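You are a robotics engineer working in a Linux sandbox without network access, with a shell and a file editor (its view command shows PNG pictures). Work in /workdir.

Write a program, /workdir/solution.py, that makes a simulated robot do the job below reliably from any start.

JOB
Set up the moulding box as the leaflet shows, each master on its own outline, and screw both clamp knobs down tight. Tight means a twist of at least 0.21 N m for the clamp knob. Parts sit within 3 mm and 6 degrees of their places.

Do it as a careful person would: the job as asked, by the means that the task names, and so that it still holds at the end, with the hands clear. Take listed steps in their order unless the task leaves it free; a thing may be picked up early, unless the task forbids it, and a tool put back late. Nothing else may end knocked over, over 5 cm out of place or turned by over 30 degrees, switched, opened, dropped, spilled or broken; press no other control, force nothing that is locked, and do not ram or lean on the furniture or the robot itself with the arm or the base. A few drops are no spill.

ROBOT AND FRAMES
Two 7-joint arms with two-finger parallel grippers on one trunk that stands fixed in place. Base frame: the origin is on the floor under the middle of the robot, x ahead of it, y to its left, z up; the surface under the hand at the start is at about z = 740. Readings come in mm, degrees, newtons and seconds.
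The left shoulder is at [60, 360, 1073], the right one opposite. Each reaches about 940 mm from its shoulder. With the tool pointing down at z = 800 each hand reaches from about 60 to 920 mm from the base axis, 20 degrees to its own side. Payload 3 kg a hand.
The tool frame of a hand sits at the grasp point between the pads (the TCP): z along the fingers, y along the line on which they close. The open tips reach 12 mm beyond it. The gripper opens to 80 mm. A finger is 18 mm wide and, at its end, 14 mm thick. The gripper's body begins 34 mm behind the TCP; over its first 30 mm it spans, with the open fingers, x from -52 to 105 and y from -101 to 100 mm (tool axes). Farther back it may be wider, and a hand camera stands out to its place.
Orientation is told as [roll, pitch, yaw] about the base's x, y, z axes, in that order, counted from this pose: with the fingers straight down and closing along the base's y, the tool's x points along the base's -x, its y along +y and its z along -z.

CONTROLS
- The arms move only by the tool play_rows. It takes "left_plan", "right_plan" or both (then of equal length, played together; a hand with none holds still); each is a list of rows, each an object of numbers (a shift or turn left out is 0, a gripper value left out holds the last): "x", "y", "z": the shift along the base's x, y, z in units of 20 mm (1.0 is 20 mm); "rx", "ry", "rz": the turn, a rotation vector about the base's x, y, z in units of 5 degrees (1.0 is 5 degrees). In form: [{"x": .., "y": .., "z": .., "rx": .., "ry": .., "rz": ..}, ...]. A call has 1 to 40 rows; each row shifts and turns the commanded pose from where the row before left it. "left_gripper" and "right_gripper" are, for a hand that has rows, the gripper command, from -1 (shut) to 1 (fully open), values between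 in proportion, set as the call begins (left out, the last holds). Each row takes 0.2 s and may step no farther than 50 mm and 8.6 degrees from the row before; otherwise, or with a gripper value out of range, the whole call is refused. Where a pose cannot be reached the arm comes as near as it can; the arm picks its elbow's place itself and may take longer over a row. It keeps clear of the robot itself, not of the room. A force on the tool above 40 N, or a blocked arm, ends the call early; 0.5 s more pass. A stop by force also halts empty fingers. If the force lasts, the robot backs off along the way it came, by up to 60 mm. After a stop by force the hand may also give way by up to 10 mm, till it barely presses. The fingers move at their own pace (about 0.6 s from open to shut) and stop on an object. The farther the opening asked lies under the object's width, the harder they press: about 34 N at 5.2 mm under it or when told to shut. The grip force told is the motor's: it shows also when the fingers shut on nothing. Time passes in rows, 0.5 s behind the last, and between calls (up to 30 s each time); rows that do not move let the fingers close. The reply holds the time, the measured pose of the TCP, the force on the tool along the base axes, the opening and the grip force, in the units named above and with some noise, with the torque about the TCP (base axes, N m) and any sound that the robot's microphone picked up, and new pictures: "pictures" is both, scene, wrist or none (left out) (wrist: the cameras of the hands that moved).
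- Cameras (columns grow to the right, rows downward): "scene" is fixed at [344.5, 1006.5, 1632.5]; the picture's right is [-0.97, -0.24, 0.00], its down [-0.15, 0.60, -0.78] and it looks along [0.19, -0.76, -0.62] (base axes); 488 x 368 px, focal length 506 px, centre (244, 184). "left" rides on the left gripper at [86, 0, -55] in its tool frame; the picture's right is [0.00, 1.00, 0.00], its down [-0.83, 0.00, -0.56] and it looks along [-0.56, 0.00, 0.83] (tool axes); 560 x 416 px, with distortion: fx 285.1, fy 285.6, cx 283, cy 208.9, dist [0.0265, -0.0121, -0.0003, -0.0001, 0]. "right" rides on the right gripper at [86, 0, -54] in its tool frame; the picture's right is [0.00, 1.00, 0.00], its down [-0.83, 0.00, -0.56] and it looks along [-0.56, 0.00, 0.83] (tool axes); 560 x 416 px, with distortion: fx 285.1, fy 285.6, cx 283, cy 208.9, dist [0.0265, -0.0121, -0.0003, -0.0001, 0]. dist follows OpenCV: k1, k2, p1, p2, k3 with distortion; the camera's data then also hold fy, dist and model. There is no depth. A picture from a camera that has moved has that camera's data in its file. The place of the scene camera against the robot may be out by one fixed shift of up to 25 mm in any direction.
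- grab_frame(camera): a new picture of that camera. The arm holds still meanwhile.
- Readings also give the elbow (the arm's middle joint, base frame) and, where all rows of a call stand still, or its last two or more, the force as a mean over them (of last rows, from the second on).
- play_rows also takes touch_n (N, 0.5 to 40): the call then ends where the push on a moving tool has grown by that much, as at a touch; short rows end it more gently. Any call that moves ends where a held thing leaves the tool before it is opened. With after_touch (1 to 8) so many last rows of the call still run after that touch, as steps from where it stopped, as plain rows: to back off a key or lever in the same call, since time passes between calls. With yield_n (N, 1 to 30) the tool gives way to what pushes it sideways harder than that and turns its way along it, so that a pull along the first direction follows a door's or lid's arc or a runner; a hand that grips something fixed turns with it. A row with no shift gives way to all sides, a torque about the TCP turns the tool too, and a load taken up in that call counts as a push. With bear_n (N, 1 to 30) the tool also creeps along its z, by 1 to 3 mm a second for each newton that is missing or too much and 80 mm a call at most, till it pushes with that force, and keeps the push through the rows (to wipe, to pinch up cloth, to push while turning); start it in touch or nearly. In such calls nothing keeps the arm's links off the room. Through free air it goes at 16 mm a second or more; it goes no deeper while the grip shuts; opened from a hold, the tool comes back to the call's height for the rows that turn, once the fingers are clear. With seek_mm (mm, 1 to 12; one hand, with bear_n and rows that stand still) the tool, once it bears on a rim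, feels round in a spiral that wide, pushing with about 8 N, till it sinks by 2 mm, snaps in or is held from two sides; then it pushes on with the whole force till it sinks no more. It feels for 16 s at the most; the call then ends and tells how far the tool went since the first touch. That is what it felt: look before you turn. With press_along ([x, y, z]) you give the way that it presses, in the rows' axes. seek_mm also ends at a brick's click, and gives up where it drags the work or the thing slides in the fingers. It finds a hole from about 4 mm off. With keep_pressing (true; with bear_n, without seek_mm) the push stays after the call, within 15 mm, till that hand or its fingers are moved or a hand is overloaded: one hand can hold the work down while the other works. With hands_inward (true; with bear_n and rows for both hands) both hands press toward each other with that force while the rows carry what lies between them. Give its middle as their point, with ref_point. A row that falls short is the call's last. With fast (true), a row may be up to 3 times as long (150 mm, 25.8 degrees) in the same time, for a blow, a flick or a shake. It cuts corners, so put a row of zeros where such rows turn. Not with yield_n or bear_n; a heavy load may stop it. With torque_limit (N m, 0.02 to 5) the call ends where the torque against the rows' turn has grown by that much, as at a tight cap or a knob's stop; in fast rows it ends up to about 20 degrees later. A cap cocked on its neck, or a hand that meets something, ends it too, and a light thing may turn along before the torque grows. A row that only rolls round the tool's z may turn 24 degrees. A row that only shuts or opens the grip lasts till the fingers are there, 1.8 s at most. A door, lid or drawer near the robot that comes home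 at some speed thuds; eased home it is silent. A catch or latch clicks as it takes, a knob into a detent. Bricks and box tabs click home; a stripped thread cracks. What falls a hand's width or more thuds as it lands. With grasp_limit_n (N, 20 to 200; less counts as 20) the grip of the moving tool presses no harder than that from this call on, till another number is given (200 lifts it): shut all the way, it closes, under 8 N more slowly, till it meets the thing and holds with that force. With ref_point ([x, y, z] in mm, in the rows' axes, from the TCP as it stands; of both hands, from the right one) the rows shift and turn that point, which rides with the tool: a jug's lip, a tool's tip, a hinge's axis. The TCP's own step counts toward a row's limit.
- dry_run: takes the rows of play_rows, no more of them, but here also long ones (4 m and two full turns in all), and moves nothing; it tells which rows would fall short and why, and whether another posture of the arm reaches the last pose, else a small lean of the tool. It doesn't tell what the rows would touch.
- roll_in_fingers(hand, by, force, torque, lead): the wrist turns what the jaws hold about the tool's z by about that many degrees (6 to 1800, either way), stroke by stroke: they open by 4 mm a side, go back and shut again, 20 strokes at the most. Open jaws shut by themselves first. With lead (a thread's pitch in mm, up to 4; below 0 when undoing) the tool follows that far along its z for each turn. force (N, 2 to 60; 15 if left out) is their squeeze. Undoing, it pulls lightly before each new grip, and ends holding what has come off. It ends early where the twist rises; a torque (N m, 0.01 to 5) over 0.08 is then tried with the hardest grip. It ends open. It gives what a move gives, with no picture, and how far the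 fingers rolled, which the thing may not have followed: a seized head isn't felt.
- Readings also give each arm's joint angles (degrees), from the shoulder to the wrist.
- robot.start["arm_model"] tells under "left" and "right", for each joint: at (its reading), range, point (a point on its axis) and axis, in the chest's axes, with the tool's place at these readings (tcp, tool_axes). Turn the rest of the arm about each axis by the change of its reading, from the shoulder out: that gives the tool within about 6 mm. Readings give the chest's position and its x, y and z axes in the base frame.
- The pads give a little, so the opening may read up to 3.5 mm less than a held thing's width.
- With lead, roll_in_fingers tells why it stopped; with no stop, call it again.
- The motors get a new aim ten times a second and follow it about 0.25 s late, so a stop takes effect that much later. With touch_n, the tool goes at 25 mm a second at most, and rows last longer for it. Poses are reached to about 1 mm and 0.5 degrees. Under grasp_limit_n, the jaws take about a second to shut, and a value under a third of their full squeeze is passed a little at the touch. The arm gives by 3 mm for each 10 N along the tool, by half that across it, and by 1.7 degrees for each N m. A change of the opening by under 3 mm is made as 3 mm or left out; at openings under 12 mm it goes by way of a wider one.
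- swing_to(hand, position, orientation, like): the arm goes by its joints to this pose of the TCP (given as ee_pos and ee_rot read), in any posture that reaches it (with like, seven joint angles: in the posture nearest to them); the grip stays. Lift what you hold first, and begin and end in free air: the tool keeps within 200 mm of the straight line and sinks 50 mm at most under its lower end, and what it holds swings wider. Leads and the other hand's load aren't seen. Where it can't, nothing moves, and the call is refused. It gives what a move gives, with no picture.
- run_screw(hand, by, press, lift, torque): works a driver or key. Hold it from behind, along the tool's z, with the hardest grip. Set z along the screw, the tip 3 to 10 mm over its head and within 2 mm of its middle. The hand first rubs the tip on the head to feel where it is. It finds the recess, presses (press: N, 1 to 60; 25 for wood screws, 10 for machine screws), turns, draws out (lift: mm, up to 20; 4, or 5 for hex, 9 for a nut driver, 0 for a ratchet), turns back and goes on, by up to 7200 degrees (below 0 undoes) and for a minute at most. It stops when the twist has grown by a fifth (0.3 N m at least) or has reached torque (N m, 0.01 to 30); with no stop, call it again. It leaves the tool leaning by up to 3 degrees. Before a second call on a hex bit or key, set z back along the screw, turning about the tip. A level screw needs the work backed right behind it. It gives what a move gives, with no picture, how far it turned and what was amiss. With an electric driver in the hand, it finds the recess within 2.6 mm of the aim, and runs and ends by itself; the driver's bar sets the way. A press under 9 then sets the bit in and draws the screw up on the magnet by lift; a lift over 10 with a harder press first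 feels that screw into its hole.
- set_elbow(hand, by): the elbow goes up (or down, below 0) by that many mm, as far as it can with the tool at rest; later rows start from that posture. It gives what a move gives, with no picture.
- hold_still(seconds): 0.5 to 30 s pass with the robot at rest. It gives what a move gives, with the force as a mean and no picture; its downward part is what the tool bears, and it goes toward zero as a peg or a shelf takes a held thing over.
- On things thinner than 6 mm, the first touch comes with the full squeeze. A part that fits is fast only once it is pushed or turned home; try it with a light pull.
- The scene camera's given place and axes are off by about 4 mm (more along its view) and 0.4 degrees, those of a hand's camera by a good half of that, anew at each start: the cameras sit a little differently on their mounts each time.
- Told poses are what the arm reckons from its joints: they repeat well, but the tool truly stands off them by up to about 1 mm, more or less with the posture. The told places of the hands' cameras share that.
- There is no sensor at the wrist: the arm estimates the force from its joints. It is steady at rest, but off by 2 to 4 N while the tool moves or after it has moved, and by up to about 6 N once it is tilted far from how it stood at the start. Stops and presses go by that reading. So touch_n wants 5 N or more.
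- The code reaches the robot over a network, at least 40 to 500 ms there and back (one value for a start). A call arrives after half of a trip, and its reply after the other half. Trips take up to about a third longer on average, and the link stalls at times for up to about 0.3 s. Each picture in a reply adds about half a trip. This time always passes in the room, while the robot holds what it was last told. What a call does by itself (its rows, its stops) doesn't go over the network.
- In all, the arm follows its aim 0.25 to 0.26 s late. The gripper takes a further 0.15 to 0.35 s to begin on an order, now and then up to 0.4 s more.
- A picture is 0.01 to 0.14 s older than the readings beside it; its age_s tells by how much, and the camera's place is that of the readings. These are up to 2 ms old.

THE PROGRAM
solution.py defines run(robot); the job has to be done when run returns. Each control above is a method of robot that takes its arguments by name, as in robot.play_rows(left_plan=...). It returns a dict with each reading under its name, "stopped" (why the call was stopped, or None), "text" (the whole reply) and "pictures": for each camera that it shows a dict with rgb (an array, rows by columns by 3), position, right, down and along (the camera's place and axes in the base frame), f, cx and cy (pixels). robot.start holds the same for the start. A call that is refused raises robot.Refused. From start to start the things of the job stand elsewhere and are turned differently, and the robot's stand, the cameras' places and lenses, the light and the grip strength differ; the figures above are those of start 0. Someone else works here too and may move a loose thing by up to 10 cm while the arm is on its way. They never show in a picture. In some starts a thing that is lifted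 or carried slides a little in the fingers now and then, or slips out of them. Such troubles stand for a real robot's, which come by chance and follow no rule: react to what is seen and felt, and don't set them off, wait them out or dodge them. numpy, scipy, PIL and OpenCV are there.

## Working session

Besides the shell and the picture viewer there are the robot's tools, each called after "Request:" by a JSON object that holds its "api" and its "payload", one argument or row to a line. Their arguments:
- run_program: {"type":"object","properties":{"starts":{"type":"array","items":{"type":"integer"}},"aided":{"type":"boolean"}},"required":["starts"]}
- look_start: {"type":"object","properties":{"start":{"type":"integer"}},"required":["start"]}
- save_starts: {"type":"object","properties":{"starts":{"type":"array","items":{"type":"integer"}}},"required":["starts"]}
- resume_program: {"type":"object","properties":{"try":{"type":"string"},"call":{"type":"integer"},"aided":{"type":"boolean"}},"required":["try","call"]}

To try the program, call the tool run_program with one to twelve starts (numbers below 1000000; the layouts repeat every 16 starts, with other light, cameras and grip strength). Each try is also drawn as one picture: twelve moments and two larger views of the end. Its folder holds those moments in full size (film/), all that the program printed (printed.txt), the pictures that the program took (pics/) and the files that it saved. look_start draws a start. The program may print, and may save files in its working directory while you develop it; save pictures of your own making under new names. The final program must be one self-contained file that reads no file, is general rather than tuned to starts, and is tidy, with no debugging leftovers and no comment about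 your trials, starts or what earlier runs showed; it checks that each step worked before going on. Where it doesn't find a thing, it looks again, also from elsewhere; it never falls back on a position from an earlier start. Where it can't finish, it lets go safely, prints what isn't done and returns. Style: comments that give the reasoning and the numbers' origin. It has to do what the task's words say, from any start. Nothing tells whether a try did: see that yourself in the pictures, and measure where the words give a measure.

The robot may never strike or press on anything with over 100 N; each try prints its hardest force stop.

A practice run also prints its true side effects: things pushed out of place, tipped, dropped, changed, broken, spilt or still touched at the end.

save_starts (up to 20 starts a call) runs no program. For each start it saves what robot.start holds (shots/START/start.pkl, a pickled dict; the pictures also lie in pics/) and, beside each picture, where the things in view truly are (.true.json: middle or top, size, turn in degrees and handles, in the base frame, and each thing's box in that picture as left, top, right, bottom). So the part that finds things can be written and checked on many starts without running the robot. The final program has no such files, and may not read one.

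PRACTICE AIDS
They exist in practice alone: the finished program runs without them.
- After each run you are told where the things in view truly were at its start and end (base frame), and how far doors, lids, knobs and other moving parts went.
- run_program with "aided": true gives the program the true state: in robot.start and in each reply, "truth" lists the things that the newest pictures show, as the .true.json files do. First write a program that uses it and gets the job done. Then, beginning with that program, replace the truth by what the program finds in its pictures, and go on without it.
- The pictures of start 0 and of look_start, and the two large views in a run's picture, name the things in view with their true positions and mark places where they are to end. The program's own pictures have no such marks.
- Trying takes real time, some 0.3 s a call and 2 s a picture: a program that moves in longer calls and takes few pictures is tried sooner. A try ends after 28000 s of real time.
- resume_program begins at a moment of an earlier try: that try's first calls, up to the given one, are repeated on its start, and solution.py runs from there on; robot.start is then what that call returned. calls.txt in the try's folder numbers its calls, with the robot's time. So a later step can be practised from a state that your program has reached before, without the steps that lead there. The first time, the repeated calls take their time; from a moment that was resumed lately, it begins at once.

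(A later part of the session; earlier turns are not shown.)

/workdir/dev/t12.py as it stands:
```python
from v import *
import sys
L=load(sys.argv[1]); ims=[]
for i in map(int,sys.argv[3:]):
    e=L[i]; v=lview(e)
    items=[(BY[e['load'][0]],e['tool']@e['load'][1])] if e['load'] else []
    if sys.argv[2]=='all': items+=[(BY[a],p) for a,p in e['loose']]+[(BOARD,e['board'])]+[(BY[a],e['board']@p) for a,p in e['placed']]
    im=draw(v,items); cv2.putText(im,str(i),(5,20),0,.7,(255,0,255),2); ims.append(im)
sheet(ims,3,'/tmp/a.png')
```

```bash
cd /workdir && sed -n 150,400p runs/010_start6/printed.txt | grep -v "found\|\[pic" | cut -c1-220 | sed 's/stopped stopped in row.*got//' ; grep -n "\[pic" runs/010_start6/printed.txt | tail -1; cd dev && python3 t12.py 10 all 19 20 21 22 50 51 57 58 59
```

```text
  in hand [ 0.57 -0.38  6.33] [-0.43  1.2   0.19] 0.79 0.64 10.0
  in hand [ 0.83 -0.05  2.77] [ 0.11  1.06 -0.  ] 0.34 0.64 10.0
  board [-1.41 -1.06  0.4 ] [ 0.   -0.    0.17] (0.9212084293641308, 0.30148192893815)
  in hand [-0.36 -0.04 -1.07] [-0.11 -0.51  0.07] 0.48 0.62 10.0
  off aim [-0.01  1.07  0.84] [-0.2   0.16  0.07]
   [ 0.19 -1.33 -0.76] [0.7, 0.0, -1.3] [0.22, 0.03
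  in hand [-0.37 -0.07 -1.53] [-0.05 -0.47  0.06] 0.52 0.62 10.0
  placed [0.63 0.33 1.65] [ 0.5   0.23 -0.13] (0.9396735862035458, 1.0)
take end wall left cost 4.0 [ 0.5  0.6 -0. ] (0.8869695427022906, 1.0)
  width 9.2 for 10.0 30.7
  gripped [ 0.36 -1.28 -0.  ] [-0.    0.   -0.38] (0.7986972939838739, 0.5091874795372753)
  in hand [-0.47 -0.59  1.64] [0.72 0.71 0.11] 0.85 0.52 9.2
  in hand [-0.77 -0.58  2.11] [0.72 0.57 0.11] 0.91 0.53 9.2
  in hand [ 0.81 -0.47  1.98] [0.43 1.74 0.18] 0.84 0.54 9.2
  board [-1.66 -1.09  0.27] [-0.   0.   0.2] (0.7320412063983031, 0.5158473508521888)
  in hand [-0.07  0.55  0.16] [ 0.    0.13 -0.61] 0.85 0.53 9.2
  off aim [0.36 0.32 0.33] [ 0.08 -0.18 -0.12]
   [0.26 0.02 0.93] [-0.8, 1.4, 0.8] [-0.06, -0.19,
  in hand [ 0.57  0.31 -1.92] [-0.52  1.12 -0.11] 0.77 0.52 9.2
  placed [0.14 0.53 1.27] [-0.94 -0.4  -0.06] (0.8780757544582715, 1.0)
take end wall left cost 3.8 [ 0.7  0.7 -0. ] (0.8604964444797796, 1.0)
  width 9.5 for 10.0 30.6
  gripped [ 0.33 -0.4  -0.  ] [-0.   -0.    0.55] (0.6852549771847168, 0.4884745395965868)
  in hand [-0.54  0.17  2.19] [-0.64  0.9   0.23] 0.75 0.51 9.5
  in hand [-0.76  0.06  2.7 ] [-0.64  0.9   0.33] 0.9 0.51 9.5
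  in hand [-0.49 -0.01  1.64] [-0.54  0.02  0.34] 0.88 0.5 9.5
  board [-1.45 -0.97  0.19] [0.   0.   0.39] (0.8152596183097867, 0.5109607626864805)
  in hand [ 0.85 -0.29  2.98] [-0.48  2.13  0.62] 0.83 0.53 9.5
  off aim [-0.44 -0.6  -0.18] [-0.05  0.23 -0.15]
   [0.16 0.4  1.92] [1.0, -0.8, 1.2] [0.07, -0.1, -
  in hand [ 0.62 -0.25 -0.46] [-0.38  1.34  0.39] 0.71 0.49 9.2
  placed [ 0.38 -0.47  0.98] [ 0.62 -0.33 -0.12] (0.8694916723574357, 1.0)
trouble: the arm did not get where it was sent
take clamp strap left cost 3.5 [-0.5  1.8 -0. ] (0.8310421394660944, 1.0)
  width 25.1 for 26.0 31.3
  gripped [ 0.11 -0.71  0.  ] [-0.    0.    0.24] (0.4877795932456963, 0.5692553728177637)
  in hand [-4.09 -0.21  3.92] [-0.2  -2.38  0.17] 0.82 0.58 25.1
  in hand [ 3.11 -0.4   7.73] [-0.05 -7.05  0.03] 0.35 0.53 0.0
  in hand [ 0.05 -0.03  0.18] [ 0.02 -0.21 -0.12] 0.0 0.4 0.0
  board [-1.92 -0.68  0.09] [ 0.   -0.    0.15] (0.7503465013002556, 0.09829674895700677)
  in hand [-0.27 -0.07 -0.19] [-0.01  0.17 -0.05] 0.0 0.4 0.0
  off aim [ 0.37 -0.1   0.17] [ 0.03 -0.15 -0.1 ]
   [-0.13  0.4  27.27] [0.5, -0.8, 0.0] [0.19, -0.1,
  in hand [-1.34 -0.12 -0.96] [ 0.01  0.75 -0.2 ] 0.0 0.37 0.0
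  placed [0.72 0.42 0.14] [ 0.14  0.02 -0.08] (0.0, 1.0)
take clamp strap left cost 7.8 [ 1.   0.5 -0. ] (0.8330108743098452, 1.0)
  width 25.1 for 26.0 31.5
  gripped [-0.09 -0.82 -0.  ] [0.   0.   0.56] (0.6389638280169028, 0.6161817456109957)
  in hand [-0.03 -0.34  0.4 ] [-0.33  0.7   0.62] 0.92 0.61 25.1
  in hand [-0.22 -0.36  0.42] [-0.05  0.65  0.58] 0.92 0.61 25.1
  in hand [-0.24 -0.39  0.58] [-0.11  0.6   0.72] 0.92 0.62 25.1
  board [-1.5  -1.61 -0.42] [-0.    0.    0.19] (0.7928014959686341, 0.581906333645851)
  in hand [ 0.7  -0.36 -0.15] [0.06 0.92 0.7 ] 0.91 0.62 25.1
  off aim [ 0.41 -0.12 -0.15] [0.11 0.28 0.13]
   [0.31 0.18 2.25] [0.2, 0.0, 1.6] [0.09, -0.06, 0
  in hand [ 0.47 -0.39  0.07] [0.23 0.99 0.79] 0.82 0.6 25.1
  placed [ 0.99 -0.8   2.24] [ 1.02 -0.04 -0.32] (0.9209652875276317, 1.0)
take clamp knob right cost 2.6 [-0.2 -0.2 -0. ] (0.9196927901482147, 1.0)
  width 31.3 for 29.0 31.2
  gripped [-0.01 -1.57 -0.  ] [-0.    0.   -0.47] (0.49873805384678754, 0.6073324569135917)
  in hand [-1.91  0.12  0.89] [ 0.17  0.88 -0.32] 0.74 0.62 31.3
  in hand [-1.6   0.04  0.69] [-0.04  1.24 -0.41] 0.9 0.63 31.3
  in hand [ 0.02 -0.02 -1.18] [-0.02 -0.26 -0.47] 0.41 0.58 31.3
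  board [-0.33 -0.1   0.08] [-0.   -0.   -0.03] (0.6723385096491797, 0.6854850531900841)
  in hand [-1.2   0.03  0.32] [-0.06  1.15 -0.5 ] 0.56 0.62 31.3
  off aim [-0.64 -0.38 -0.13] [-0.12 -0.15 -0.29]
   [ 0.46 -0.28  9.17] [-1.7, -0.4, 4.2] [0.36, -0
  in hand [-1.39 -0.05  0.38] [ 0.18  1.04 -0.34] 0.39 0.62 31.3
t: 549.0
left_ee_pos: [379.7, 599.9, 1029.7]
left_ee_rot: [0.1, 0.0, -0.3]
left_ft_force: [0.3, -0.3, -0.3]
left_mean force: [0.26, -0.26, -0.25]
left_ft_torque: [0.14, -0.03, 0.02]
left_width: 34.3
left_grasp_force: 0.0
left_joint angles: [-13.1, -24.9, -23.3, 148.8, -11.8, 54.8, -27.8]
left_elbow: [-10.2, 376.9, 1392.0]
right_ee_pos: [695.2, -8.2, 826.3]
right_ee_rot: [-0.2, 0.0, -86.8]
right_ft_force: [-0.1, -1.6, 0.2]
right_mean force: [-0.08, -1.63, 0.2]
right_ft_torque: [0.29, 0.18, 0.19]
right_width: 48.6
right_grasp_force: 0.1
right_joint angles: [40.8, 50.2, -15.4, 81.0, 15.3, 51.0, 107.8]
right_elbow: [297.1, -185.1, 1213.8]
chest position: [-0.1, 0.1, 1072.9]
chest axes: [[1.0, 0.0, 0.0], [0.0, 1.0, 0.0], [0.0, 0.0, 1.0]]
fingers rolled: 1080.0
strokes: 7
  rolled [-0.04  2.12  5.37]
t: 613.8
left_ee_pos: [379.7, 599.9, 1029.7]
left_ee_rot: [0.1, 0.0, -0.3]
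left_ft_force: [1.5, -1.7, 1.4]
left_mean force: [1.53, -1.66, 1.44]
left_ft_torque: [0.2, -0.02, -0.06]
left_width: 34.3
left_grasp_force: 0.2
left_joint angles: [-13.1, -24.9, -23.2, 148.8, -11.8, 54.8, -27.8]
left_elbow: [-10.2, 376.9, 1392.0]
right_ee_pos: [694.7, -8.6, 822.8]
right_ee_rot: [0.0, 0.4, -87.7]
right_ft_force: [-0.3, -0.1, 1.5]
right_mean force: [-0.4, -0.08, 1.45]
right_ft_torque: [0.02, -0.02, 0.03]
right_width: 48.3
right_grasp_force: 0.1
right_joint angles: [39.6, 50.0, -13.8, 81.7, 14.4, 49.8, 109.0]
right_elbow: [298.9, -187.9, 1215.1]
chest position: [-0.1, 0.1, 1072.9]
chest axes: [[1.0, 0.0, 0.0], [0.0, 1.0, 0.0], [0.0, 0.0, 1.0]]
fingers rolled: 900.0
strokes: 6
  rolled [-0.54  1.72  1.87]
t: 650.3
left_ee_pos: [379.7, 599.9, 1029.7]
left_ee_rot: [0.1, 0.0, -0.3]
left_ft_force: [0.7, 0.8, 0.1]
left_mean force: [0.8, 0.84, 0.11]
left_ft_torque: [-0.04, -0.05, -0.07]
left_width: 34.3
left_grasp_force: 0.0
left_joint angles: [-13.1, -24.9, -23.2, 148.8, -11.8, 54.8, -27.8]
left_elbow: [-10.2, 376.9, 1392.0]
right_ee_pos: [694.7, -8.4, 822.6]
right_ee_rot: [-0.1, -0.7, 77.9]
right_ft_force: [-0.3, -0.1, 1.9]
right_mean force: [-0.31, -0.15, 1.98]
right_ft_torque: [0.04, 0.14, 0.05]
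right_width: 48.6
right_grasp_force: 0.0
right_joint angles: [16.2, 50.3, 16.3, 81.9, -15.8, 49.5, -40.7]
right_elbow: [335.0, -256.0, 1213.8]
chest position: [-0.1, 0.1, 1072.9]
chest axes: [[1.0, 0.0, 0.0], [0.0, 1.0, 0.0], [0.0, 0.0, 1.0]]
fingers rolled: 184.0
strokes: 4
stopped: the twist at the wrist rose to the torque asked for
  rolled [-0.54  1.92  1.67]
t: 663.8
left_ee_pos: [379.7, 599.9, 1029.7]
left_ee_rot: [0.1, 0.0, -0.3]
left_ft_force: [0.2, 1.8, 0.2]
left_mean force: [0.16, 1.72, 0.18]
left_ft_torque: [-0.08, -0.08, -0.07]
left_width: 34.3
left_grasp_force: 0.1
left_joint angles: [-13.1, -24.9, -23.2, 148.8, -11.8, 54.8, -27.8]
left_elbow: [-10.2, 376.9, 1392.0]
right_ee_pos: [694.7, -8.2, 822.5]
right_ee_rot: [-0.1, -0.8, 75.4]
right_ft_force: [0.0, 0.0, 1.2]
right_mean force: [0.09, -0.09, 1.2]
right_ft_torque: [0.06, 0.09, -0.04]
right_width: 47.8
right_grasp_force: 0.1
right_joint angles: [16.6, 50.2, 15.9, 82.0, -15.3, 49.4, -38.5]
right_elbow: [335.1, -255.1, 1214.0]
chest position: [-0.1, 0.1, 1072.9]
chest axes: [[1.0, 0.0, 0.0], [0.0, 1.0, 0.0], [0.0, 0.0, 1.0]]
fingers rolled: 1.0
strokes: 2
stopped: the twist at the wrist rose to the torque asked for
  rolled [-0.54  2.12  1.57]
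  placed [-0.34  1.5   0.43] [ 0.11 -0.06  0.48] (0.3128301084441647, 1.0)



                                                                                                                                                                                                                            
Traceback (most recent call last):
  File "solution.py", line 1158, in run
    job.do()
    ~~~~~~^^
  File "solution.py", line 1115, in do
    self.fill(seat)
    ~~~~~~~~~^^^^^^
  File "solution.py", line 1105, in fill
    plan, thing = min(plans, key=lambda entry: entry[0].cost)
                  ~~~^^^^^^^^^^^^^^^^^^^^^^^^^^^^^^^^^^^^^^^^
ValueError: min() iterable argument is empty
368:      [pic 103 #285 t=666]
```

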